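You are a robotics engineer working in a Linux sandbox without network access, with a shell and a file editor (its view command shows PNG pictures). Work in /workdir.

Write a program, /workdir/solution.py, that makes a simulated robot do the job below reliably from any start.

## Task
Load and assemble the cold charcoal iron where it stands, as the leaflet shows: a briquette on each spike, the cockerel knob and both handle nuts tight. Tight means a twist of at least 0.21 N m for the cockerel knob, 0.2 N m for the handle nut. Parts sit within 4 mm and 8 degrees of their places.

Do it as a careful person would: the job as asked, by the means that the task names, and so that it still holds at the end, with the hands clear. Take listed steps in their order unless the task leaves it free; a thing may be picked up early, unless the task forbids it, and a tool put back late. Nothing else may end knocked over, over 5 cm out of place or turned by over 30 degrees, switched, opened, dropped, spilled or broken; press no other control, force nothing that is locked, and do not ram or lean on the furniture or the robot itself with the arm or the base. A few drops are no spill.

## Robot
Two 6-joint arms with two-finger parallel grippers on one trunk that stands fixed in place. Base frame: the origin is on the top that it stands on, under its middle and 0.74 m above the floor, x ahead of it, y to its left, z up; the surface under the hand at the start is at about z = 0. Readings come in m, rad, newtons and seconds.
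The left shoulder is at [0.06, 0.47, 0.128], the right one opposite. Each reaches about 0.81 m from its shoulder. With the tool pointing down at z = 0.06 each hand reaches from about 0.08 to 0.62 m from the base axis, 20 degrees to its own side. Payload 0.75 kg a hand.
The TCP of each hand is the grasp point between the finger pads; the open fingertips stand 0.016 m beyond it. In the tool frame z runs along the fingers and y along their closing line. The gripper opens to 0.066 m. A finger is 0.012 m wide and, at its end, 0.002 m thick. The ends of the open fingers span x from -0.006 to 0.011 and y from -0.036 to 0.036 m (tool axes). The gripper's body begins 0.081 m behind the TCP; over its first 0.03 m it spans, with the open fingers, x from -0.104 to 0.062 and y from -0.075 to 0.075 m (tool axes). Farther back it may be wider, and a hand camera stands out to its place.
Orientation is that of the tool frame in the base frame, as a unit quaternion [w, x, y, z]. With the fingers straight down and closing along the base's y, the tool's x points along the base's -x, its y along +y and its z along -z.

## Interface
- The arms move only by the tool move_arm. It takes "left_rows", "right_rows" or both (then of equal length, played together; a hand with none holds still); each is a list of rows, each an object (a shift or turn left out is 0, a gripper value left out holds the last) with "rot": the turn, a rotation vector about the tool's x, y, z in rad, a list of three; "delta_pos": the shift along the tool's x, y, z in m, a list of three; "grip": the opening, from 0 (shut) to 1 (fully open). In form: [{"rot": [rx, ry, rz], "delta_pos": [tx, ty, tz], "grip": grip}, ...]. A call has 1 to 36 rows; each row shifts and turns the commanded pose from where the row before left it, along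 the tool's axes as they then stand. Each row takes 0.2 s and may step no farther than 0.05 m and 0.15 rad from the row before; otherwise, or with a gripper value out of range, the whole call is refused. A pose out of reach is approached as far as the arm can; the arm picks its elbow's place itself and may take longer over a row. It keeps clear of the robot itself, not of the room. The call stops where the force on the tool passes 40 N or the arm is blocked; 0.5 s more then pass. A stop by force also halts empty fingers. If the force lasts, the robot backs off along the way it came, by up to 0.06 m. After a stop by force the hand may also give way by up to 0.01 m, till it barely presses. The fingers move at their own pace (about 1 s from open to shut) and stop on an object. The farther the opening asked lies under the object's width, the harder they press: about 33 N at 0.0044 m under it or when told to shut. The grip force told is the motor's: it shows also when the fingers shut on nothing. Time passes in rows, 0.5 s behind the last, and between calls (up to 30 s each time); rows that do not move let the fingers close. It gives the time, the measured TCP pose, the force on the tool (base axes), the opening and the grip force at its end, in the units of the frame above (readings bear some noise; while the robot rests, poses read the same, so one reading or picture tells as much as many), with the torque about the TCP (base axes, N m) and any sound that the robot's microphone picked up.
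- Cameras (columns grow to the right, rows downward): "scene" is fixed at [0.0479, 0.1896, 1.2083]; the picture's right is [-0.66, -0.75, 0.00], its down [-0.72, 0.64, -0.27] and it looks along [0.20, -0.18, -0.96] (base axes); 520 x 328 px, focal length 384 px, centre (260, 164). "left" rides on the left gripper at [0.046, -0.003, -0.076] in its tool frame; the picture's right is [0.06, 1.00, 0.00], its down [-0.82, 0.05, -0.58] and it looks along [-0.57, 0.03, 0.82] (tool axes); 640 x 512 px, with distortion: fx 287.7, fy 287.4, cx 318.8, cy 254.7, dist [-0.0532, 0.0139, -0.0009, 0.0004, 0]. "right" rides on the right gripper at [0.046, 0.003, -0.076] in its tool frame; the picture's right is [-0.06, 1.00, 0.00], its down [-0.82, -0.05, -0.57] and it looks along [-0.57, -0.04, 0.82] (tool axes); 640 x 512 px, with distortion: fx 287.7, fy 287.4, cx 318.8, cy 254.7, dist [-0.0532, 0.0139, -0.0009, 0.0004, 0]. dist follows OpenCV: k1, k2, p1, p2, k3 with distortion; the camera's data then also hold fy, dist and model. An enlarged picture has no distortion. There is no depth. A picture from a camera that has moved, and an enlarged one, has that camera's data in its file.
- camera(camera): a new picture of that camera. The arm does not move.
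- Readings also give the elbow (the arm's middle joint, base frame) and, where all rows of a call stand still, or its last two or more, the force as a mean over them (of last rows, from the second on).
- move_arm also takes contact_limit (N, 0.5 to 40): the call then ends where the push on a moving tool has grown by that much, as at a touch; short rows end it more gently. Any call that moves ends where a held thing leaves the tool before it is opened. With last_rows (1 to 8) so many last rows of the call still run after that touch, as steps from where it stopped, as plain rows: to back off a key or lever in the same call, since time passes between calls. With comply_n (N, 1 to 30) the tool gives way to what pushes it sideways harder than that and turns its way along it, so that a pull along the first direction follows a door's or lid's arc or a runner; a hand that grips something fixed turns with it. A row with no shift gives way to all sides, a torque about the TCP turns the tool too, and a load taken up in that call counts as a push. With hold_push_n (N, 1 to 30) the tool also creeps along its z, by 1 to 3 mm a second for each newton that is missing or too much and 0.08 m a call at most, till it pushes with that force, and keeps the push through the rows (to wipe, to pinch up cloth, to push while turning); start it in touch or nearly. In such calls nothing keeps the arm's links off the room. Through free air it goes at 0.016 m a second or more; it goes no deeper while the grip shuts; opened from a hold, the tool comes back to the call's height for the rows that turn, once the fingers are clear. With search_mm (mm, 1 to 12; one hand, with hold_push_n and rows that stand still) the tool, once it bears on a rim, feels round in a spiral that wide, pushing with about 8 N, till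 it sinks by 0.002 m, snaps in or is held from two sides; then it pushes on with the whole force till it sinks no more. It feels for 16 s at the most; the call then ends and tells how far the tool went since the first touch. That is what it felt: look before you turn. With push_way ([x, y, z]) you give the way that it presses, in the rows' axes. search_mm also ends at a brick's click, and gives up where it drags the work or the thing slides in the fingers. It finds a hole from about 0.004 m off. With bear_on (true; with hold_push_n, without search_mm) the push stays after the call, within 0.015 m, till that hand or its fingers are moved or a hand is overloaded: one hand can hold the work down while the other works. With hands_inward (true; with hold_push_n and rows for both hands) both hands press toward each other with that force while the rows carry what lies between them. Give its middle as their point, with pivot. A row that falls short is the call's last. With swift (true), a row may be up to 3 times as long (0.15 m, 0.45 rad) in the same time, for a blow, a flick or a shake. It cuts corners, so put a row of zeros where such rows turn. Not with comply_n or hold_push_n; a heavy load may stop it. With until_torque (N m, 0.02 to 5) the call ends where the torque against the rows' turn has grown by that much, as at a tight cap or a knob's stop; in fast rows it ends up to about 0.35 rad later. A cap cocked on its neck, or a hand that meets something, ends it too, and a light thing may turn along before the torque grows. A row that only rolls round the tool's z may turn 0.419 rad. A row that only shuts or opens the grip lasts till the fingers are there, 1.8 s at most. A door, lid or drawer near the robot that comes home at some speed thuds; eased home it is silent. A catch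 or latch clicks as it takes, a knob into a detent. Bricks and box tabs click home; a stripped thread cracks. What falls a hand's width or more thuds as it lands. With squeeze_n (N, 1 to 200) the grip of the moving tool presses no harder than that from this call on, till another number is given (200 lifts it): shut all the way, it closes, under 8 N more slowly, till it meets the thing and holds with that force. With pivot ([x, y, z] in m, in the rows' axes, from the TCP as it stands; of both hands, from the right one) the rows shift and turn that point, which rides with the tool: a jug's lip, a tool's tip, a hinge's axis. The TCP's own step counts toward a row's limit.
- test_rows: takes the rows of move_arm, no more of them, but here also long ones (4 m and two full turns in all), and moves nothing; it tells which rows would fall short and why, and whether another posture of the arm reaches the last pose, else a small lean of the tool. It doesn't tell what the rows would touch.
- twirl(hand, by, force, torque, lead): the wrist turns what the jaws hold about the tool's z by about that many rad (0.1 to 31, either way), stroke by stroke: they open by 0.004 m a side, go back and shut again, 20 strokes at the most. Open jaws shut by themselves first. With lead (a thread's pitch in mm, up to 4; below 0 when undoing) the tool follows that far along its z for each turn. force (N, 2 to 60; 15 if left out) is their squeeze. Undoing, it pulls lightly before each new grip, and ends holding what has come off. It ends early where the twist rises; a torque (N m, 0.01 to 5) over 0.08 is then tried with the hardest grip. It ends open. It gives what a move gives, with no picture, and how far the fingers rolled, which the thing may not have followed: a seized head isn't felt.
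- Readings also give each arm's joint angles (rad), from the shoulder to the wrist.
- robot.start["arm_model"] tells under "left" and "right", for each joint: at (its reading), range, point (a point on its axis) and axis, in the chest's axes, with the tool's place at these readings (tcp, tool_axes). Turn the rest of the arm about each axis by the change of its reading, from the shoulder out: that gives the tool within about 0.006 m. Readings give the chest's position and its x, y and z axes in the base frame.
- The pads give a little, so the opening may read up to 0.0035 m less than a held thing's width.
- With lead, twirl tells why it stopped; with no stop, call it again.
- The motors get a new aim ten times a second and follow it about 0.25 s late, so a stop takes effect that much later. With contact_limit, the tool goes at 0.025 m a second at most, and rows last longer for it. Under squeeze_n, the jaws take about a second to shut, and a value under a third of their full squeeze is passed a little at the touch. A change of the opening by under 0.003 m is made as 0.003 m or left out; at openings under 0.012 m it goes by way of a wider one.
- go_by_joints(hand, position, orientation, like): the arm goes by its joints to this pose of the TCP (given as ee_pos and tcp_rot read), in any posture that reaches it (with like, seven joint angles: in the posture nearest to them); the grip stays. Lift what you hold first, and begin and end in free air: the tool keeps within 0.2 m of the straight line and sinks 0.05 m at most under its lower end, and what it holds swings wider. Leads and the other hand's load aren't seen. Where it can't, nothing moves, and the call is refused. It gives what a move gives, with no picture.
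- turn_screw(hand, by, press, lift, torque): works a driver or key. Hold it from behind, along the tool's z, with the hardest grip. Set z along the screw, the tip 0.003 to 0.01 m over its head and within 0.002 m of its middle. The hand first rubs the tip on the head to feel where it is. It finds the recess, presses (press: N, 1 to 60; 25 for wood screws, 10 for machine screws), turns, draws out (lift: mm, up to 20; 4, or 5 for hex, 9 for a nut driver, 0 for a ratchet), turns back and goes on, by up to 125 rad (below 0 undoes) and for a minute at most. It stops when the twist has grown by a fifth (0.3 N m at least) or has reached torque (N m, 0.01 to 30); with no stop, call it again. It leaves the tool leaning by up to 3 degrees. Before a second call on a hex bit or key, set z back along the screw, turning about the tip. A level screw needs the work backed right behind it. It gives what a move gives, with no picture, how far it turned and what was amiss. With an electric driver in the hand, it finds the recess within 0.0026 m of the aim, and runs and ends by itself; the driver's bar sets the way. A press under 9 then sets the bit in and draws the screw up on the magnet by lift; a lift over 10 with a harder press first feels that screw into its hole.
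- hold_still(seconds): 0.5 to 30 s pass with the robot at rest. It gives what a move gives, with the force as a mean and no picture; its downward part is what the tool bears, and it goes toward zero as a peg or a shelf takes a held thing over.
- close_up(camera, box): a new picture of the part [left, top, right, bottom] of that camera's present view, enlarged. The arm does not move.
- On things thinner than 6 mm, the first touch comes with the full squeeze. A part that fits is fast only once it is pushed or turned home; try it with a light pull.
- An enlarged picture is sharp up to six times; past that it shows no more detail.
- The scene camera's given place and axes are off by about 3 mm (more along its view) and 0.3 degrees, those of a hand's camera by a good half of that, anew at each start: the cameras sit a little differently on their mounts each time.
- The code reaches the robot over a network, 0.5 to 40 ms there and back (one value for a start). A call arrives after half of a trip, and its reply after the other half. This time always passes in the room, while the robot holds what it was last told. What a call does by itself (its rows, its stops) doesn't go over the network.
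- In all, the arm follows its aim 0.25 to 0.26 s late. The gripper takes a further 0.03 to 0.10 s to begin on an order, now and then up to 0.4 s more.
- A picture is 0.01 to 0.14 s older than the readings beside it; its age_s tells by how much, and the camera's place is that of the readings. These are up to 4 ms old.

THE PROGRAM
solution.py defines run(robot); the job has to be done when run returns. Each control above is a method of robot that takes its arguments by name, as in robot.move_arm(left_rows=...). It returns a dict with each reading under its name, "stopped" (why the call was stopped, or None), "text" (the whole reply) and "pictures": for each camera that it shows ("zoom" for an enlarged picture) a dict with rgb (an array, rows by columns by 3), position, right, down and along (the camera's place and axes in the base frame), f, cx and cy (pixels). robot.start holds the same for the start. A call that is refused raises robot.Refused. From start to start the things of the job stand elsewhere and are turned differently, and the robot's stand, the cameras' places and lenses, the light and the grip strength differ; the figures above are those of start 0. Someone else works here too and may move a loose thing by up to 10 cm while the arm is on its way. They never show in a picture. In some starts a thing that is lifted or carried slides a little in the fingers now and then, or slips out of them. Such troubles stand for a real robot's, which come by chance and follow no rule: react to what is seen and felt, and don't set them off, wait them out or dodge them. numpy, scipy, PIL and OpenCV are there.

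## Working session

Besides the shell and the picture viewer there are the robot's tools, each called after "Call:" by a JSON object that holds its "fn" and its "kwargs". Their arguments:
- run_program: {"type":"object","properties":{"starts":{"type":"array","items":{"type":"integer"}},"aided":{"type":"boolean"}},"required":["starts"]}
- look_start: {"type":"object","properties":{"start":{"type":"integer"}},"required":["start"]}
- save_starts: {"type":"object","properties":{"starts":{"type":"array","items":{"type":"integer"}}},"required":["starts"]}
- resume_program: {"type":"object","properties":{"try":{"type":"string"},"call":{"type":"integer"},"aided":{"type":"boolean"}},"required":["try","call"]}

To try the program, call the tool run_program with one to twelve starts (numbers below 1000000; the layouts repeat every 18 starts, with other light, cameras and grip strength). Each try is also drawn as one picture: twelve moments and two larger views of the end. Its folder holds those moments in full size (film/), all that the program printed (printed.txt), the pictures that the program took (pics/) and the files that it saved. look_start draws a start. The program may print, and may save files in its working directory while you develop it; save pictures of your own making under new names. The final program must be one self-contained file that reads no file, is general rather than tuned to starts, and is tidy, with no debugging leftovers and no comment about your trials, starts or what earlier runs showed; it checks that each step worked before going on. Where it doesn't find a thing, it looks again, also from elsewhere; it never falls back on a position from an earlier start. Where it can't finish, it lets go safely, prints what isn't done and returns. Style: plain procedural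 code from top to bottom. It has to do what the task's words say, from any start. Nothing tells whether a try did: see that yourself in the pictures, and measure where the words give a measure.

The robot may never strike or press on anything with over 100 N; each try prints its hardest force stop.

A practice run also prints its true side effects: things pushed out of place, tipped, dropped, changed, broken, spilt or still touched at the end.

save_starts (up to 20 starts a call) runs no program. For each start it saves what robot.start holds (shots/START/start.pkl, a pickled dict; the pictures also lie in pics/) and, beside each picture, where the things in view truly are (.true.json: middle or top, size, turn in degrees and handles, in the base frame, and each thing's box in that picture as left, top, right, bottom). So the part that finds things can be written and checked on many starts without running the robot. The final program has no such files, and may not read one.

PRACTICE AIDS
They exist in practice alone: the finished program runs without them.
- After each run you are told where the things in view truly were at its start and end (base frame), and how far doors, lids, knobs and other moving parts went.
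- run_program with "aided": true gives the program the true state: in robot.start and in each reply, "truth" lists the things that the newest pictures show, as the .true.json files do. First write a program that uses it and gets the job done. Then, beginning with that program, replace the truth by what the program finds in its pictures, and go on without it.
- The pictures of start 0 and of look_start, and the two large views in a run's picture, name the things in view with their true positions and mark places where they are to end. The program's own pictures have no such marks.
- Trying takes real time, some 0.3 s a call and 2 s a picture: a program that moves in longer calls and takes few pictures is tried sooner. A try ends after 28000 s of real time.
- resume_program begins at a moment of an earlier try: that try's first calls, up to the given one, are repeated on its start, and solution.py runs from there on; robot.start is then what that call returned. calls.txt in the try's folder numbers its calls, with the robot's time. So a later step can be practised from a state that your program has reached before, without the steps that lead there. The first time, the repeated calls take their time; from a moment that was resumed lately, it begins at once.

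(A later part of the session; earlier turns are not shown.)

```bash
cd /workdir && cat src/80_handle.py src/88_recover.py src/90_main.py
```

```text
# ---------------------------------------------------------------- handling the parts

SQUEEZE = {"briquette": 18}  # N; all else gets the full squeeze
PAD = np.array([0, 0, 10 * MM])
# The ways that a part may slide in the fingers.
SLIDES = [pose(PAD) @ spin(axis, angle * DEG) @ pose(-PAD) for axis, angles in ((EY, (6, 14, 25)), (EZ, (7,)))
          for angle in np.r_[angles, np.negative(angles)]] + [pose(way * 5 * MM) for way in (EX, -EX, EZ, -EZ)]
# Where to try a part that catches: in the middle, then in two rings round it.
ASIDES = np.vstack([np.zeros((2, 2)), circle(0.7, corners=4)[[0, 2, 1, 3]], circle(1.5, corners=6)]) * MM


def in_view(*left_out):
    """The things that may hide another."""
    return obstacles(S.board, *left_out)


def differ(shape, one, other):
    """How far apart two poses of a part are: in place, and in turn where that can be told."""
    if shape in (POST, NUT, KNOB):
        return norm(one[:3, 3] - other[:3, 3]), angle_between(one[:3, 2], other[:3, 2])
    return norm(one[:3, 3] - other[:3, 3]), norm(change_to(one, other)[3:])


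def inspect(hand, part):
    """Measure a part's pose from where the hand is. Tells whether the part is still there."""
    picture = look(hand, carry(part.frame, part.shape.corners))
    views, others = [(picture, camera_of(picture))], in_view(part)
    seen = fit(part.shape, part.frame, views, spread((4, 4, 2), 6), others, 4 * MM)
    if seen.support < 0.85:
        seen = search([part], picture, views[0][1], 12 * MM, others)[0]
        seen = fit(part.shape, seen.frame, views, spread((3, 3, 3), 10), others)
    upright = pose(seen.frame[:3, 3], at_ease(seen))
    if differ(part.shape, seen.frame, upright)[1] < 20 * DEG and is_level(seen.frame[:3, 3], part.shape.radius):
        level = fit(part.shape, upright, views, spread(2, (0.1, 0.1, 4)), others)
        seen = level if level.support > seen.support - 0.03 else seen
    NOTE("inspect", part, seen, part.frame, picture)
    if seen.support > 0.8:
        part.frame = seen.frame
    return seen.support > 0.8


def check_load(hand, width):
    """Measure how the hand holds its part, which may have slid."""
    arm, load = S.arm[hand], S.arm[hand].load
    if not -7 * MM < arm.width - width < 4 * MM:
        raise Trouble("the " + load.shape.name + " is not in the fingers")
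    tool = tool_now(hand)
    picture = look(hand, carry(tool @ load.frame, load.shape.corners))
    views = [(picture, camera_on(hand, ORIGIN))]
    others = [thing(other.shape, inverse(tool) @ other.frame) for other in in_view(load.part)]
    seen = fit(load.shape, load.frame, views, spread((2.5, 0.7, 2.5), (1, 4, 3)), others)
    for _ in range(4):
        slid = [fit(load.shape, slide @ seen.frame, views, spread((4, 1, 4), (3, 5, 5)), others, 4 * MM + 0.03 * load.shape.radius)
                for slide in SLIDES if seen.support < 0.87]
        seen = max([seen] + slid, key=lambda other: other.length * (other.support - 0.5))
    NOTE("load", load, seen, load.frame, picture)
    if seen.support < 0.75:
        raise Trouble("the " + load.shape.name + " sits oddly in the fingers")
    load.frame = seen.frame


def rise(hand, height, **options):
    """Go straight up, as far as the arm reaches."""
    start = tool_now(hand)
    path = line(hand, start, shifted(start, EZ * height), 0.012)
    reached = [joints for joints in path if joints[2] > JOINT_LOW[2]]
    if len(reached) < len(path):
        reached += sweep(hand, (reached or [S.arm[hand].joints])[-1], raised(hand, S.arm[hand].joints, start[2, 3] + height))
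    return follow(hand, reached, **options)


def take(move):
    """Look at the part from close by, grip it and lift it clear. Gives False if it lies otherwise than planned."""
    hand, part, arm = move.hand, move.part, S.arm[move.hand]
    use(hand)
    travel(hand, shifted(move.tool, EZ * HOVER), move.opening)
    planned = part.frame
    if not inspect(hand, part):
        forget(part)
        raise Trouble("the " + part.shape.name + " is not where it was")
    shift, twist = differ(part.shape, planned, part.frame)
    tool = part.frame @ inverse(move.held)
    if shift > 6 * MM or twist > 6 * DEG or strain(hand, tool, 0) == np.inf:
        return False
    settle(hand, shifted(tool, EZ * 25 * MM), PAD, tolerance=1 * MM, rise=20 * MM, tries=2)
    carefully(move_straight(hand, tool, 0.008))
    miss = settle(hand, tool, PAD, tolerance=0.6 * MM, rise=1.2 * MM, tries=4)
    if norm(miss) > 4 * MM:
        raise Trouble("the fingers do not get to the " + part.shape.name)
    set_grip(hand, 0, squeeze_n=SQUEEZE.get(part.shape.name, 200))
    off = change_to(move.held, inverse(tool_now(hand)) @ part.frame)
    arm.load = Record(shape=part.shape, frame=shifted(move.held, off[:3] * [1, 0, 1]), part=part, taken_at=tool_now(hand))
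    NOTE("grip", part, miss, off, arm.width)
    height = 25 * MM
    while height < 0.12 and gap([thing(part.shape, shifted(part.frame, EZ * height))], in_view(part), 6 * MM) < 2 * MM:
        height += 10 * MM
    carefully(rise(hand, height + 10 * MM))
    check_load(hand, move.grip.width)
    return True


def let_go(hand, width, height=HOVER):
    arm = S.arm[hand]
    set_grip(hand, min(width, FULL_OPENING))
    arm.load = None
    rise(hand, height)


def replanned(move):
    """The move, adapted to how the part is truly held."""
    held = S.arm[move.hand].load.frame
    shift, twist = differ(move.part.shape, held, move.held)
    if shift > 4 * MM or twist > 4 * DEG:
        other = best_move(move.part, [Record(**{**vars(move), "held": held, "cost": 0.0})], move.goals_of, move.lift)
        if other:
            move.goal, move.held = other.goal, held
        elif move.final or twist > 10 * DEG:
            raise Trouble("the " + move.part.shape.name + " has slid too far in the fingers")
    return move


def put_down(move):
    """Set the part on the table, for a new grip."""
    hand, part, load = move.hand, move.part, S.arm[move.hand].load
    travel(hand, shifted(replanned(move).goal, EZ * HOVER) @ inverse(move.held))
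    check_load(hand, move.grip.width)
    tool = replanned(move).goal @ inverse(move.held)
    tool = resting(part.shape, move.goal[:3, 3], (tool @ load.frame)[:3, :3]).frame @ inverse(load.frame)
    carefully(move_straight(hand, shifted(tool, EZ * 6 * MM)))
    carefully(move_straight(hand, shifted(tool, -EZ * 2 * MM), 0.003, touching=True))
    frame = tool_now(hand) @ load.frame
    NOTE("down", part, change_to(tool, tool_now(hand)))
    part.frame = resting(part.shape, frame[:3, 3], at_ease(thing(part.shape, frame))).frame
    let_go(hand, move.grip.width + 9 * MM)


def iron_things():
    return [S.body] + [part for part in S.parts if part.placed]


def iron_top():
    return max(carry(item.frame, item.shape.corners)[:, 2].max() for item in iron_things())


def iron_face():
    """What shows best where the iron stands: its lid once that is on, else its body."""
    return next((item for item in iron_things() if item.shape is LID), S.body)


def move_iron(change):
    """Note that the iron has slid on the table, with all that is on it."""
    after = levelled(change @ S.body.frame, S.body.frame[2, 3]) @ inverse(S.body.frame)
    for item in iron_things():
        item.frame = after @ item.frame


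def in_the_way(hand, tool, *left_out):
    """What may hide the iron from a hand at this pose."""
    load = S.arm[hand].load
    return in_view(*left_out, load and load.part) + ([thing(load.shape, tool @ load.frame)] if load else [])


def shown_length(hand, tool, item):
    """How much of a thing's edges the hand's camera would see from this pose."""
    lens, arm = S.arm[hand].lens, S.arm[hand]
    picture = Record(hand=hand, image=lens["rgb"], f=lens["f"], centre=np.array([lens["cx"], lens["cy"]]), width=arm.width)
    return visible_edges(item.shape, item.frame, picture, camera_on(hand, tool), in_the_way(hand, tool, item))[2].sum()


def check_iron(move):
    """Look at the iron from above a part's place. Gives how its pose, as this hand sees it, differs from the known one."""
    hand, face = move.hand, iron_face()
    height = max(move.lift, iron_top() + 7 * MM - lowest(thing(move.part.shape, move.goal)))
    tool = shifted(move.goal, EZ * height) @ inverse(move.held)
    if shown_length(hand, tool, face) < 0.15:
        beside = [shifted(tool, np.r_[offset, 0.04]) for offset in circle(0.08, corners=8)]
        tool = max([tool] + [other for other in beside if strain(hand, other, 0) < np.inf],
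                   key=lambda other: shown_length(hand, other, face))
    travel(hand, tool)
    picture = look(hand, carry(face.frame, face.shape.corners))
    camera = camera_of(picture)
    doubt = seen_from(camera, face.frame, 0.7, 0.2) + spread((1.5, 1.5, 0), (0, 0, 0.7))
    seen = fit(face.shape, face.frame, [(picture, camera)], doubt, in_the_way(hand, tool_now(hand), face))
    NOTE("guide", face, seen, face.frame, picture)
    if seen.support < 0.8 and seen.length > 0.1:
        rise(hand, 0.08)
        S.iron_in_doubt = not find_iron([look(hand)])
        raise Trouble("the iron is not where it was")
    change = seen.frame @ inverse(face.frame)
    move_iron(change)
    return change


def seat_of(step):
    """Where a step's part belongs, going by where its guide has come to sit."""
    for earlier in S.steps:
        if earlier.shape is step.guide:
            return earlier.part.frame @ inverse(earlier.seat) @ step.seat
    return S.body.frame @ step.seat


def lower(hand, target):
    """Go down to a pose, once more with a deeper aim if the arm stays a little short of it."""
    carefully(move_straight(hand, target, 0.006, touching=True))
    if 2 * MM < tool_now(hand)[2, 3] - target[2, 3] < 8 * MM:
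        carefully(move_straight(hand, shifted(target, -EZ * 2 * MM), 0.006, touching=True))


def swing_down(hand, tip, height):
    """Lower a point of the tool to a height by the shoulder alone, which keeps it best in line."""
    arm = S.arm[hand]
    carefully(follow(hand, np.linspace(arm.joints, swung(hand, arm.joints, tip, height), 4)[1:], touching=True))
    if carry(tool_now(hand), tip)[2] - height > 3 * MM:
        carefully(follow(hand, [swung(hand, arm.joints, tip, height - 2 * MM)], touching=True))


def is_down(move, height, watched):
    """Whether the held part has come down to a height. A watched one is seen not to have caught and tipped."""
    load = S.arm[move.hand].load
    before = load.frame
    if watched:
        check_load(move.hand, move.grip.width)
    tipped = angle_between(before[:3, 2], load.frame[:3, 2]) * load.shape.radius > 3.5 * MM
    return (tool_now(move.hand) @ load.frame)[2, 3] < height and not tipped


def insert(move, step):
    """Lower the part over its spike, pins or rods. Gives the seat's pose as this hand sees it."""
    hand, part, load = move.hand, move.part, S.arm[move.hand].load
    correction = check_iron(replanned(move))
    travel(hand, shifted(correction @ move.goal, EZ * move.lift) @ inverse(move.held))
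    large = part.shape.radius > 50 * MM
    for aside in ASIDES:
        check_load(hand, move.grip.width)
        seat = correction @ replanned(move).goal
        tool = shifted(seat, np.r_[aside, 0]) @ inverse(load.frame)
        tip = carry(load.frame, EZ * part.shape.corners[:, 2].min() * np.sign(seat[2, 2]))
        carefully(move_straight(hand, shifted(tool, EZ * (step.depth + 6 * MM)), 0.008))
        miss = settle(hand, shifted(tool, EZ * step.depth), tip, part.shape.radius * large, rise=3.5 * MM, above=6 * MM)
        swing_down(hand, tip, carry(tool, tip)[2] + step.depth - (7 if step.torque else 8) * MM)
        NOTE("entry", part, miss, carry(tool_now(hand), tip) - carry(tool, tip) - EZ * step.depth)
        if is_down(move, seat[2, 3] + step.depth - 3 * MM, large or step.torque > 0):
            if step.torque:
                return seat
            lower(hand, shifted(tool, -EZ * 1 * MM))
            NOTE("seat", part, change_to(tool, tool_now(hand)))
            if is_down(move, seat[2, 3] + 4 * MM, large):
                return seat
        carefully(move_straight(hand, shifted(tool, EZ * (step.depth + 9 * MM)), 0.006))
    S.iron_in_doubt = True
    raise Trouble("the " + part.shape.name + " does not go in")


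def sits(part, seat, tolerance=5 * MM):
    misses = [differ(part.shape, seat @ same, part.frame) for same in SAME[part.shape.name]]
    return any(shift < tolerance and twist < 6.5 * DEG for shift, twist in misses)


def check_seat(hand, part, seat):
    """Look at a part that was let go in its place. Tells whether it sits there."""
    picture = look(hand, carry(seat, part.shape.corners))
    seen = fit(part.shape, seat, [(picture, camera_of(picture))], spread((2, 2, 1), (1.5, 1.5, 3)), in_view(part))
    NOTE("placed", part, seen, seat, picture)
    part.frame = seen.frame
    return seen.support > 0.75 and sits(part, seat, 3.5 * MM)


# ---------------------------------------------------------------- when something is not as expected

def pictures_from(hand, tool):
    """A wide picture and enlarged ones from this pose; none if the arm cannot get there."""
    try:
        use(hand)
        travel(hand, tool, FULL_OPENING)
    except Trouble:
        return []
    return [look(hand)] + details(hand)


def views_around(place, count):
    """Hands and poses that look at a place from above, from different sides."""
    views = sorted(((strain(hand, tool, 0) + 2 * (not S.busy[hand]), yaw, hand, tool) for hand in HANDS
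                    for yaw in range(-90, 91, 30) for pitch in (-10, 10, 25)
                    for tool in [viewpoint(np.r_[place[:2], 0.02], yaw * DEG, pitch * DEG, 0, 0.3)]), key=lambda view: view[0])
    chosen = []
    for cost, yaw, hand, tool in views:
        if cost < np.inf and len(chosen) < count and all(abs(yaw - other[0]) > 45 for other in chosen) and is_free(hand, tool):
            chosen.append((yaw, hand, tool))
    return [(hand, tool) for _, hand, tool in chosen]


def find_iron(pictures):
    """Fit the iron anew, and search for it if it has been moved. Tells whether it was seen."""
    face = iron_face()
    views, others = views_of(face, pictures), [item for item in iron_things() if item is not face]
    held = [thing(arm.load.shape, tool_now(hand) @ arm.load.frame) for hand, arm in S.arm.items() if arm.load]
    doubt = spread((10, 10, 0.3), (0.1, 0.1, 5))
    best = fit(face.shape, face.frame, views, doubt, others + held, 4 * MM)
    for picture in [picture for picture in pictures if best.support < 0.8 and picture.f < 1.2 * S.arm[picture.hand].lens["f"]]:
        guesses = [thing(face.shape, face.frame @ spin(EZ, yaw * DEG)) for yaw in range(-45, 46, 5)]
        for seen in search(guesses, picture, camera_of(picture), 0.12, held, 3 * MM)[:3]:
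            for reach in (8 * MM, 3 * MM):
                moved = [thing(item.shape, seen.frame @ inverse(face.frame) @ item.frame) for item in others]
                seen = fit(face.shape, seen.frame, views_of(seen, pictures), doubt, moved + held, reach)
            best = max(best, seen, key=merit)
    NOTE("iron", change_to(face.frame, best.frame), "%.2f" % best.support, best.length)
    if best.support > 0.8 and best.length > 0.3:
        move_iron(best.frame @ inverse(face.frame))
    return best.support > 0.8 and best.length > 0.3


def confirm(pictures):
    """Forget the loose parts that these pictures do not show where they were."""
    for part in [part for part in S.parts if not part.placed]:
        seen = fit(part.shape, part.frame, views_of(part, pictures), spread(3, 5), in_view(part))
        if seen.support < 0.7 and seen.length > 3 * part.shape.radius:
            NOTE("forget", part, part.frame[:3, 3], "%.2f" % seen.support)
            forget(part)


def look_again(place):
    """Bring what is known of the table up to date: look around a place, if one is given,
    then at all of it from other sides."""
    rounds = [[] if place is None else views_around(place, 2)] + [[(hand, tool_pose(spot, yaw * DEG, pitch * DEG)) for hand in HANDS
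                                          for spot, pitch in OVERVIEWS[hand]] for yaw in (20, -35, 50)]
    for index, views in enumerate(rounds):
        pictures = [picture for hand, tool in views for picture in pictures_from(hand, tool)]
        if index or pictures and norm(place[:2] - S.body.frame[:2, 3]) < 0.15:
            S.iron_in_doubt = not find_iron(pictures) and S.iron_in_doubt
        confirm(pictures)
        for least_support in (0.84, 0.77)[:index + 1]:
            detect(pictures, least_support)
        NOTE("looked", index, str([(shape.name, missing(shape)) for shape, _ in STOCK if missing(shape)]))
        if not S.iron_in_doubt and not any(missing(shape) for shape, _ in STOCK):
            return


def get_clear(hand):
    """Bring a hand up into free air, empty. What it holds is set down where it was taken. Gives where that part may be."""
    arm, load = S.arm[hand], S.arm[hand].load
    place = tool_now(hand)[:3, 3]
    if load:
        follow(hand, [arm.joints], rest=5)
        if arm.width < 4 * MM:
            arm.load = None
    elif arm.width < STROKE_OPENING - 2 * MM and any(part.placed and norm(part.frame[:3, 3] - place) < 0.03 for part in S.parts):
        set_grip(hand, arm.width + 7 * MM)
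    bottom = min(lowest(item) for item in hand_things(tool_now(hand), arm.width, arm.load))
    if bottom < iron_top() + 5 * MM:
        rise(hand, iron_top() + 15 * MM - bottom)
    if arm.load:
        tool = shifted(load.taken_at, EZ * max(ground_at(load.taken_at[:3, 3]) - lowest(thing(load.shape, load.taken_at @ load.frame)), 0))
        travel(hand, shifted(tool, EZ * HOVER))
        move_straight(hand, tool, 0.004, touching=True)
        let_go(hand, arm.width + 8 * MM)
        place = tool[:3, 3]
    if load:
        forget(load.part)
    return place


# ---------------------------------------------------------------- the job

def make_step(name, shape, place, depth, guide, torque=0.0):
    """A part's seat in the body's frame, how far above it the part first meets what guides it, and its twist."""
    return Record(name=name, shape=shape, seat=pose(np.array(place, float) * MM), depth=depth * MM, guide=guide,
                  torque=torque, twist=0.0, part=None)


def make_steps():
    lid_top, ends = RIM_HEIGHT + LID_TOP, list(zip(("rear", "front"), RODS))
    return ([make_step("grate", GRATE, (0.7, 0, FLOOR_HEIGHT), 48, BODY)]
            + [make_step(f"briquette {index + 1}", BRIQUETTE, (*spike, FLOOR_HEIGHT + GRATE_TOP + 21), 19, GRATE)
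               for index, spike in enumerate(SPIKES)]
            + [make_step("lid", LID, (0, 0, RIM_HEIGHT), 15, BODY),
               make_step("cockerel knob", KNOB, (*STUD, lid_top + 8), 12, BODY, 0.21)]
            + [make_step(end + " post", POST, (*rod, lid_top + 27.5), 92, LID) for end, rod in ends]
            + [make_step("handle", HANDLE, (0, 0, lid_top + 65), 37, LID)]
            + [make_step(end + " nut", NUT, (*rod, lid_top + 83), 17, LID, 0.2) for end, rod in ends])


def is_done(step):
    return step.part is not None and (not step.torque or step.twist > step.torque + 0.015)


def advance(step):
    """Make one move towards a step's end."""
    if step.part:
        screw_again(step)
        return
    for part in loose(step.shape):
        if not step.torque and sits(part, seat_of(step)):
            step.part, part.placed = part, True
            return
    move = next_move(step)
    NOTE("move", move)
    hand, part = move.hand, move.part
    if not take(move):
        return
    if not move.final:
        put_down(move)
        return
    seat = insert(move, step)
    if step.torque:
        part.frame = tool_now(hand) @ S.arm[hand].load.frame
        step.part, part.placed, S.arm[hand].load = part, True, None
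        screw_down(hand, step, seat)
        return
    let_go(hand, move.grip.width + 7 * MM)
    if not check_seat(hand, part, seat):
        raise Trouble("the " + part.shape.name + " does not sit right")
    step.part, part.placed = part, True


def do_step(step):
    """Move after move till the step is done. After any trouble, get clear and look at the table again."""
    troubles = 0
    for _ in range(20):
        try:
            advance(step)
        except Trouble as trouble:
            print(f"{step.name}: {trouble}")
            NOTE("TROUBLE", str(trouble))
            troubles += 1
            if troubles > 5:
                break
            look_again(get_clear(next(hand for hand in HANDS if S.busy[hand])))
        if is_done(step):
            return
    raise Trouble("the " + step.name + " could not be fitted")


def review(steps):
    """Look the iron over from two sides. Gives those of these steps whose parts are not in their places."""
    pictures = [picture for hand, tool in views_around(S.body.frame[:3, 3], 2) for picture in pictures_from(hand, tool)]
    find_iron(pictures)
    amiss = []
    for step in steps:
        part = step.part
        seen = fit(part.shape, part.frame, views_of(part, pictures), spread((2, 2, 0.5), (2, 2, 5)), in_view(part))
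        NOTE("review", step.name, change_to(seat_of(step), seen.frame)[:3], "%.2f" % seen.support, seen.length)
        if seen.length > 3 * part.shape.radius and (seen.support < 0.6 or not sits(seen, seat_of(step))):
            part.frame = seen.frame
            amiss.append(step)
    return amiss


def assemble():
    survey()
    if any(missing(shape) for shape, _ in STOCK):
        look_again(None)
    filling = [step for step in S.steps if step.shape is BRIQUETTE]
    for step in S.steps:
        for other in review(filling) if step.shape is LID else ():
            other.part.placed, other.part = False, None
            do_step(other)
        do_step(step)
        SAVE(step)
    for step in review([step for step in S.steps if step.shape not in (GRATE, BRIQUETTE)]):
        step.part = None


def run(robot):
    begin(robot)
    S.steps = make_steps()
    try:
        assemble()
    except (Trouble, robot.Refused) as trouble:
        print("Giving up:", trouble)
    for hand in [hand for hand in HANDS if S.busy[hand] and S.landmarks]:
        try:
            get_clear(hand)
            park(hand)
        except (Trouble, robot.Refused) as trouble:
            print(f"The {hand} hand stays where it is:", trouble)
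    undone = [step.name for step in S.steps if not is_done(step)]
    print("Not done: " + ", ".join(undone) if undone else "The iron is loaded and assembled.")
    for step in S.steps:
        if step.twist:
            print(f"{step.name}: tightened with {step.twist:.2f} N m")
```

```bash
cd /workdir && cat src/62_find.py src/60_survey.py src/85_screw.py
```

```text
# ---------------------------------------------------------------- the loose parts

STOCK = [(LID, 1), (GRATE, 1), (HANDLE, 1), (BRIQUETTE, 6), (POST, 2), (KNOB, 1), (NUT, 2)]
# The ways that a part may rest, in degrees: the tilt of its axis, its roll about it, the yaws that differ.
ATTITUDES = {"lid": [(0, 0, range(0, 360, 6))], "grate": [(0, 0, range(0, 360, 6))],
             "handle": [(0, 0, range(0, 180, 6)), (90, 90, range(0, 180, 6))],
             "briquette": [(0, 0, range(0, 60, 10)), (90, 0, range(0, 180, 10))],
             "post": [(0, 0, [0]), (90, 0, range(0, 180, 10)), (45, 0, range(0, 360, 15))],
             "nut": [(0, 0, [0]), (180, 0, [0]), (90, 0, range(0, 360, 15))],
             "knob": [(0, 0, range(0, 360, 20))] + [(90, roll, range(0, 360, 15)) for roll in range(0, 360, 60)]
             + [(tilt, roll, range(0, 360, 15)) for tilt in (110, 128) for roll in (90, -90)]}


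def ground_at(place):
    """The height of what a part would stand on there."""
    on_board = depth_outside(BOARD.pieces[0], carry(inverse(S.board.frame), np.r_[place[:2], 4 * MM])) < 0
    return BOARD_HEIGHT * MM if on_board else 0.0


def is_level(place, radius):
    return len({ground_at(point) for point in place[:2] + circle(radius, corners=8)}) == 1


def at_ease(part):
    """The part's rotation with its tilt brought to the nearest one in which it rests on level ground."""
    axis = part.frame[:3, 2]
    tilt, tilts = angle_between(axis, EZ), np.array((0, 90, 110) if part.shape is KNOB else (0, 90, 180)) * DEG
    return turn(unit(np.cross(EZ, axis)) * (tilts[np.abs(tilts - tilt).argmin()] - tilt)) @ part.frame[:3, :3]


def levelled(frame, height):
    return pose(np.r_[frame[:2, 3], height], turn(EZ * np.arctan2(frame[1, 0], frame[0, 0])))


def resting(shape, place, rotation):
    """The part turned so, and set down at this place."""
    return thing(shape, pose(np.r_[place[:2], ground_at(place) - lowest(thing(shape, pose(rotation=rotation)))], rotation))


def views_of(item, pictures):
    """The three pictures that show a thing largest and clear of the fingers, one for each standpoint."""
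    ranked, views = [], []
    for picture in pictures:
        camera, points = camera_of(picture), carry(item.frame, item.shape.corners[::5])
        clear = in_picture(picture, pixels(picture, camera, points)) & ~hidden(points, camera[:3, 3], own_fingers(picture, camera), 0)
        if clear.mean() > 0.5:
            ranked.append((clear.mean() ** 3 * picture.f / norm(camera[:3, 3] - item.frame[:3, 3]), picture, camera))
    for _, picture, camera in sorted(ranked, key=lambda entry: -entry[0]):
        if all(norm(camera[:3, 3] - other[:3, 3]) > 0.02 for _, other in views):
            views.append((picture, camera))
    return views[:3]


def merit(seen):
    return seen.length * (seen.support - 0.7)


def identify(shapes, picture, spot, radius, pictures, others):
    """The part of one of these shapes that best explains what the pictures show around a spot of one of them."""
    camera, fits = camera_of(picture), []
    for shape in shapes:
        large = shape.radius > 50 * MM
        for tilt, roll, yaws in ATTITUDES[shape.name]:
            guesses = []
            for yaw in yaws:
                guess = resting(shape, ray_to_level(picture, camera, spot, 0.02),
                                turn(EZ * yaw * DEG) @ turn(EY * tilt * DEG) @ turn(EZ * roll * DEG))
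                guesses.append(thing(shape, pose(ray_to_level(picture, camera, spot, guess.frame[2, 3]), guess.frame[:3, :3])))
            fits += search(guesses, picture, camera, radius, others, (2.5 if large else 1) * MM)[:2]
    best, fits = Record(support=0.0, length=0.0), sorted(fits, key=lambda seen: -seen.score)
    for seen in [seen for seen in fits[:10] if seen.score > max(0.4, fits[0].score - 0.12)]:
        views = views_of(seen, pictures) or [(picture, camera)]
        doubt = spread((10, 10, 4), (4, 4, 10) if seen.shape.radius > 50 * MM else 15)
        seen = fit(seen.shape, seen.frame, [(picture, camera)], spread((10, 10, 1), (1, 1, 10)), others, 4 * MM)
        seen = fit(seen.shape, seen.frame, views, doubt, others, 5 * MM)
        best = seen if merit(seen) > merit(best) else best
    return best


def blobs(picture, colour, known):
    """The patches of a colour that no known thing explains: their middles, areas and radii."""
    camera = camera_of(picture)
    small = shrunk(picture, camera[2, 3] / MM)
    explained = cv2.dilate(cover(small, camera, own_fingers(small, camera) + known), np.ones((9, 9)))
    mask = ((colour_maps(picture.hand, small.image)[colour] > 0.5) & (explained == 0)).astype(np.uint8)
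    mask = cv2.morphologyEx(cv2.morphologyEx(mask, cv2.MORPH_CLOSE, np.ones((3, 3))), cv2.MORPH_OPEN, np.ones((4, 4)))
    _, _, boxes, middles = cv2.connectedComponentsWithStats(mask)
    for box, middle in zip(boxes[1:], middles[1:]):
        spot = middle * picture.f / small.f
        place = ray_to_level(picture, camera, spot, 0.02)
        size = carry(inverse(camera), place)[2] / small.f
        if -0.05 < place[0] < 0.62 and abs(place[1]) < 0.55:
            yield spot, box[4] * size ** 2, box[2:4].max() / 2 * size


def missing(shape):
    return dict((one.name, count) for one, count in STOCK)[shape.name] - sum(part.shape is shape for part in S.parts)


def loose(shape):
    return [part for part in S.parts if part.shape is shape and not part.placed]


def forget(part):
    S.parts = [other for other in S.parts if other is not part]


def detect(pictures, least_support):
    """Add the missing parts that these pictures show."""
    for shapes, areas in (([LID], (4000, 40000)), ([HANDLE], (400, 8000)), ([POST, KNOB, NUT], (120, 5000)),
                          ([GRATE], (4000, 30000)), ([BRIQUETTE], (80, 5000))):
        for picture in sorted(pictures, key=lambda picture: picture.f * (1 if areas[0] > 300 else -1)):
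            tried = []
            while any(missing(shape) for shape in shapes):
                known = [item for item in obstacles() if item is not S.board]
                patches = [patch for patch in blobs(picture, shapes[0].colour, known) if areas[0] < patch[1] / MM ** 2 < areas[1]
                           and all(norm(patch[0] - spot) > 3 for spot in tried)]
                if not patches:
                    break
                spot, _, radius = patches[0]
                tried.append(spot)
                seen = identify(shapes, picture, spot, min(radius + 10 * MM, 70 * MM), pictures, known)
                DEBUG(seen, picture, spot)
                if seen.support > least_support and seen.length > 4 * seen.shape.radius and gap([seen], known) > -4 * MM:
                    S.parts.append(Record(shape=seen.shape, frame=seen.frame, support=seen.support, placed=False))
                    if missing(seen.shape) < 0:
                        forget(min(loose(seen.shape), key=lambda part: part.support))


def find_fixture(shape, place, pictures):
    """Search for a large thing that stands beside the body, at and around a place (mm) in the body's frame.
    Gives None if the pictures do not show it."""
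    views, best = [(picture, camera_of(picture)) for picture in pictures], Record(support=0.0)
    for offset in np.vstack([(0, 0), circle(70, corners=6)]):
        start = S.body.frame @ pose((place + np.r_[offset, 0]) * MM)
        for reaches in ((50, 15, 4), (25, 10, 4), (10, 4)) if best.support < 0.6 else ():
            seen = thing(shape, start)
            for reach in reaches:
                seen = fit(shape, seen.frame, views, spread((30, 30, 0.1), (0.02, 0.02, 5)), [S.body], reach * MM)
                seen.frame = levelled(seen.frame, start[2, 3])
            best = seen if seen.support > best.support else best
    if best.support < 0.45:
        return None
    S.fixtures.append(best)
    return best


def survey():
    """Find the board, what stands around it and all loose parts, from the pictures of both hands."""
    wide, pictures = [], []
    for hand in HANDS:
        calibrate_arm(hand)
        for place, pitch in OVERVIEWS[hand]:
            wide.append(overview(hand, place, pitch))
            pictures += [wide[-1]] + details(hand)
    S.board = find_fixture(BOARD, (10, 35, 0), wide)
    if S.board is None:
        raise Trouble("the work board was not found")
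    find_fixture(LEAFLET, (10, 215, -BOARD_HEIGHT), wide)
    find_fixture(TRAY, (-500, 55, -BOARD_HEIGHT), wide)
    for least_support in (0.84, 0.77):
        detect(pictures, least_support)


def details(hand):
    """Enlarged pictures of all that the hand's camera sees past its open fingers."""
    return [make_picture(hand, S.robot.close_up(camera=hand, box=box)["pictures"]["zoom"])
            for box in ([0, 0, 320, 256], [320, 0, 640, 256], [160, 100, 480, 356])]


# ---------------------------------------------------------------- getting to know the arms and the table

OVERVIEWS = {"right": [((0.32, -0.1, 0.26), 0), ((0.41, -0.09, 0.25), -8), ((0.42, -0.28, 0.25), 0),
                       ((0.29, -0.28, 0.25), 0), ((0.25, -0.26, 0.25), 22)],
             "left": [((0.32, 0.07, 0.26), 0), ((0.41, 0.12, 0.25), -8), ((0.33, 0.22, 0.25), 0), ((0.26, 0.2, 0.25), 15)]}


def begin(robot):
    S.robot, S.arm, S.busy = robot, {}, {hand: True for hand in HANDS}
    S.landmarks, S.sightings, S.doubt = [], [], np.zeros((0, 0))
    S.fixtures, S.parts, S.iron_in_doubt = [thing(TRUNK, pose())], [], False
    for hand in HANDS:
        lens = robot.start["pictures"][hand]
        S.arm[hand] = Record(errors=np.zeros(18), lens=lens, load=None, ground=None,
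                             mount=inverse(read_pose(robot.start, hand)) @ camera_pose(lens))
        take_reading(hand, robot.start)


def overview(hand, place, pitch):
    """A wide picture from high above. The first one also tells the table's usual tones."""
    use(hand)
    travel(hand, tool_pose(place, pitch=pitch * DEG), FULL_OPENING)
    picture = look(hand)
    if S.arm[hand].ground is None:
        camera = camera_of(picture)
        shown = tones(picture.image)[cover(picture, camera, own_fingers(picture, camera)) == 0]
        S.arm[hand].ground = np.median(shown[shown[:, 0] > np.median(shown[:, 0]) - 0.4], axis=0)
    return picture


def rough_sighting(picture, frame, yaws, radius):
    """Find the body with a camera whose pose may still be some degrees off."""
    camera = camera_of(picture)
    guesses = [thing(BODY, frame @ spin(EZ, yaw * DEG)) for yaw in yaws]
    fits = []
    for seen in search(guesses, picture, camera, radius, detail=3 * MM)[:6]:
        doubt = seen_from(camera, seen.frame, 5, 3) + spread((10, 10, 1), (0.1, 0.1, 4))
        for reach in (12 * MM, 4 * MM):
            seen = fit(BODY, seen.frame, [(picture, camera)], doubt, reach=reach)
        fits.append(seen)
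    best = max(fits, key=lambda seen: seen.support ** 3 * seen.length)
    return best if best.support > 0.85 and best.length > 0.3 else None


def sight(landmark, picture, shift=1.0, rotation=0.5, others=()):
    """Fit a landmark in a picture and add that to the calibration. Gives the fit, if it is good."""
    camera = camera_of(picture)
    seen = fit(landmark.shape, landmark.frame, [(picture, camera)], seen_from(camera, landmark.frame, shift, rotation), others)
    if seen.support < 0.8 or seen.length < 0.08:
        return None
    add_sighting(landmark, picture, camera, seen)
    return seen


def calibration_views(hand, count):
    """Poses that look at the body and differ as much as possible in their joint angles."""
    middle = carry(S.body.frame, np.array([15, 0, 60]) * MM)
    tools = [viewpoint(middle, yaw * DEG, pitch * DEG, roll * DEG, distance) for yaw in range(-180, 180, 30)
             for pitch in (-35, -15, 0, 20) for roll in (-25, 0, 25) for distance in (0.2, 0.25)]
    tools = [tool for tool in tools if tool[2, 3] > 0.15 and tool[0, 3] < 0.42 and strain(hand, tool, 0.015) < 2.5]
    joints = np.array([joints_for(hand, tool) for tool in tools]) * [2, 1.5, 1, 1.5, 1.5, 0.6]
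    apart, chosen = norm(joints - np.median(joints, axis=0)), []
    while len(chosen) < count and apart.max() > 0:
        index = apart.argmax()
        if is_free(hand, tools[index], room=35 * MM):
            chosen.append(index)
            apart = np.minimum(apart, norm(joints - joints[index]))
        apart[index] = 0
    return [tools[index] for index in sorted(chosen, key=lambda index: joints[index, 5])]


def calibrate_arm(hand):
    """Find the iron's body, then work out this arm's errors from how it looks from many sides."""
    for place, pitch in OVERVIEWS[hand]:
        picture = overview(hand, place, pitch)
        if S.landmarks:
            seen = rough_sighting(picture, S.body.frame, range(-8, 9, 4), 0.05)
        else:
            below = ray_to_level(picture, camera_of(picture), picture.centre * [1, 0.5], BOARD_HEIGHT * MM)
            seen = rough_sighting(picture, pose(below), range(0, 360, 5), 0.16)
        if seen:
            break
    else:
        raise Trouble("the iron's body was not found")
    if not S.landmarks:
        level = pose(np.r_[seen.frame[:2, 3], BOARD_HEIGHT * MM], turn(EZ * np.arctan2(seen.frame[1, 0], seen.frame[0, 0])))
        S.body = make_landmark(BODY, level, spread((50, 50, 0.2), (0.05, 0.05, 10)))
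        S.fixtures.append(S.body)
    pictures, earlier = [picture], list(S.sightings)
    add_sighting(S.body, picture, camera_of(picture), seen)
    calibrate()
    for tool in calibration_views(hand, 8):
        try:
            travel(hand, tool)
        except Trouble:
            continue
        pictures.append(look(hand, carry(S.body.frame, BODY.corners), 15 * MM))
        seen = rough_sighting(pictures[-1], S.body.frame, (-3, 0, 3), 0.025)
        if seen:
            add_sighting(S.body, pictures[-1], camera_of(pictures[-1]), seen)
            calibrate()
    S.sightings = earlier
    if sum(sight(S.body, picture) is not None for picture in pictures) < 5:
        raise Trouble("the " + hand + " arm could not be calibrated")
    calibrate()


# ---------------------------------------------------------------- screwing

STROKE_OPENING = 34 * MM
PAD_MIDDLE = 1.5 * MM  # along the tool's x
WRIST_FRICTION = 0.03  # N m of the twist that the wrist tells


def roll_to(hand, angle, **options):
    joints = S.arm[hand].joints
    return follow(hand, sweep(hand, joints, np.r_[joints[:5], angle]), **options)


def around(hand, part, place):
    """The tool's pose for turning a part that is at this place, with the roll that the tool has now."""
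    tool = tool_now(hand)
    return tool_pose(place + GRIPS[part.shape.name][0].frame[:3, 3], np.arctan2(-tool[1, 0], -tool[0, 0])) @ pose(-EX * PAD_MIDDLE)


def stroke_ends(hand, tool, others):
    """The roll readings at which a tightening stroke begins and ends, with the open hand clear of the others."""
    roll, ends = joints_for(hand, tool)[5], []
    for step in (-0.05, 0.05):
        angle = 0.0
        while abs(angle) < 1.7 and abs(roll + SIDE[hand] * (angle + step)) < JOINT_HIGH[5] - 0.1 and \
                gap(hand_things(tool @ spin(EZ, angle + step), STROKE_OPENING), others, 3 * MM) > 2.5 * MM:
            angle += step
        ends.append(roll + SIDE[hand] * angle)
    return ends


def check_on_stud(hand, part):
    """Measure where a part is on its stud, between the open fingers."""
    picture = look(hand, carry(part.frame, part.shape.corners))
    views, doubt = [(picture, camera_of(picture))], spread((1.5, 1.5, 2), (0.5, 0.5, 10))
    seen = fit(part.shape, part.frame, views, doubt, in_view(part))
    if seen.support < 0.85:
        seen = max([seen] + [fit(part.shape, shifted(part.frame @ other, EZ * height * MM), views, doubt, in_view(part))
                             for other in turns_about(EZ, 20 if part.shape is KNOB else 360) for height in (0, -3)], key=merit)
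    NOTE("inspect", part, seen, part.frame, picture)
    if seen.support < 0.7:
        raise Trouble("the " + part.shape.name + " is not seen on its stud")
    part.frame = levelled(seen.frame, seen.frame[2, 3])


def tighten(hand, wanted, last):
    """Grip hard and turn on in small steps, up to the wanted twist. The fingers may slip over a rib
    before they hold best, but must not wander off the part. Gives the twist that the part has borne."""
    arm = S.arm[hand]
    set_grip(hand, 0, squeeze_n=200)
    start, place, twists, borne = arm.joints[5], tool_now(hand)[:3, 3], [0.0], 0.0
    for angle in np.arange(0.03, min(0.55, abs(last - start)), 0.022):
        reply = roll_to(hand, start + SIDE[hand] * angle, touching=True, relaxed=len(twists) == 1, rest=2)
        carefully(reply)
        twists.append(-read_pose(reply, hand)[:3, 2] @ reply[hand + "_wrist_torque"] - WRIST_FRICTION)
        borne = max(borne, sum(twists[-2:]) / 2)
        if borne > wanted or norm(tool_now(hand)[:3, 3] - place) > 3 * MM:
            break
    NOTE("tighten", str(np.round(twists, 2).tolist()), change_to(pose(place), tool_now(hand))[:3] @ tool_now(hand)[:3, :3], "%.1f" % reply[hand + "_grip_force"])
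    return borne


def centre_on(hand, part, seat):
    """Bring the open fingers round a part on its stud, a little low, as it will sink."""
    place = np.r_[part.frame[:2, 3], max(part.frame[2, 3] - 1 * MM, seat[2, 3] + 0.5 * MM)]
    settle(hand, around(hand, part, place), PAD, tolerance=0.7 * MM, rise=2 * MM, tries=4)


def screw_down(hand, step, seat):
    """With the fingers round a part that sits on its stud: run it down stroke by stroke, and tighten it."""
    arm, part = S.arm[hand], step.part
    first, last = stroke_ends(hand, around(hand, part, seat[:3, 3] + EZ * 2 * MM), obstacles(part))
    if abs(last - first) < 0.5:
        raise Trouble("there is no room to turn the " + part.shape.name)
    turns, next_look, heights, twists, is_home = 0.0, 0.0, [], [], False
    while turns < step.depth / MM + 4 and len(twists) < 8:
        before = arm.joints[5]
        if is_home:
            twists.append(tighten(hand, step.torque + 0.1, last))
            step.twist, resists = max(step.twist, twists[-1]), twists[-1] > 0.08
        else:
            set_grip(hand, 0, squeeze_n=22)
            resists = roll_to(hand, last, touching=True, until_torque=0.1)["stopped"]
            part.frame = part.frame @ spin(EZ, -abs(arm.joints[5] - before))
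        turns += abs(arm.joints[5] - before) / (2 * np.pi)
        set_grip(hand, STROKE_OPENING)
        if step.twist > step.torque + (0.08 if len(twists) < 3 else 0.06):
            check_on_stud(hand, part)
            break
        if resists or is_home:
            centre_on(hand, part, seat)
        if not is_home or abs(last - arm.joints[5]) < 0.5:
            roll_to(hand, first)
        if resists or is_home or turns > next_look:
            check_on_stud(hand, part)
            centre_on(hand, part, seat)
            height = part.frame[2, 3] - seat[2, 3]
            NOTE("turns %.2f" % turns, height)
            heights.append((turns, height))
            stays = any(turns - then > 1.9 and earlier - height < 0.5 * MM for then, earlier in heights)
            if stays and height > 3 * MM:
                raise Trouble("the " + part.shape.name + " does not go down its thread")
            next_look, is_home = turns + 0.8, height < 3 * MM and bool(resists or stays)
    rise(hand, 30 * MM)


def screw_again(step):
    """Take hold of a part that is on its stud but not yet tight, and go on with it."""
    part = step.part
    picks = picks_of(part, part.frame, 0, hands_for(step), 8 * MM)
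    if not picks:
        raise Trouble("there is no way to the " + step.name)
    hand, tool = picks[0].hand, picks[0].tool
    use(hand)
    travel(hand, shifted(tool, EZ * 12 * MM), STROKE_OPENING)
    if not inspect(hand, part) or norm((part.frame - seat_of(step))[:2, 3]) > 5 * MM:
        step.part = None
        forget(part)
        raise Trouble("the " + step.name + " is not on its stud")
    settle(hand, around(hand, part, part.frame[:3, 3] + EZ * 12 * MM), PAD, tolerance=0.7 * MM, rise=4 * MM, tries=3)
    carefully(move_straight(hand, around(hand, part, part.frame[:3, 3]), 0.006))
    settle(hand, around(hand, part, part.frame[:3, 3]), PAD, tolerance=0.7 * MM, rise=2 * MM, tries=4)
    screw_down(hand, step, seat_of(step))
```

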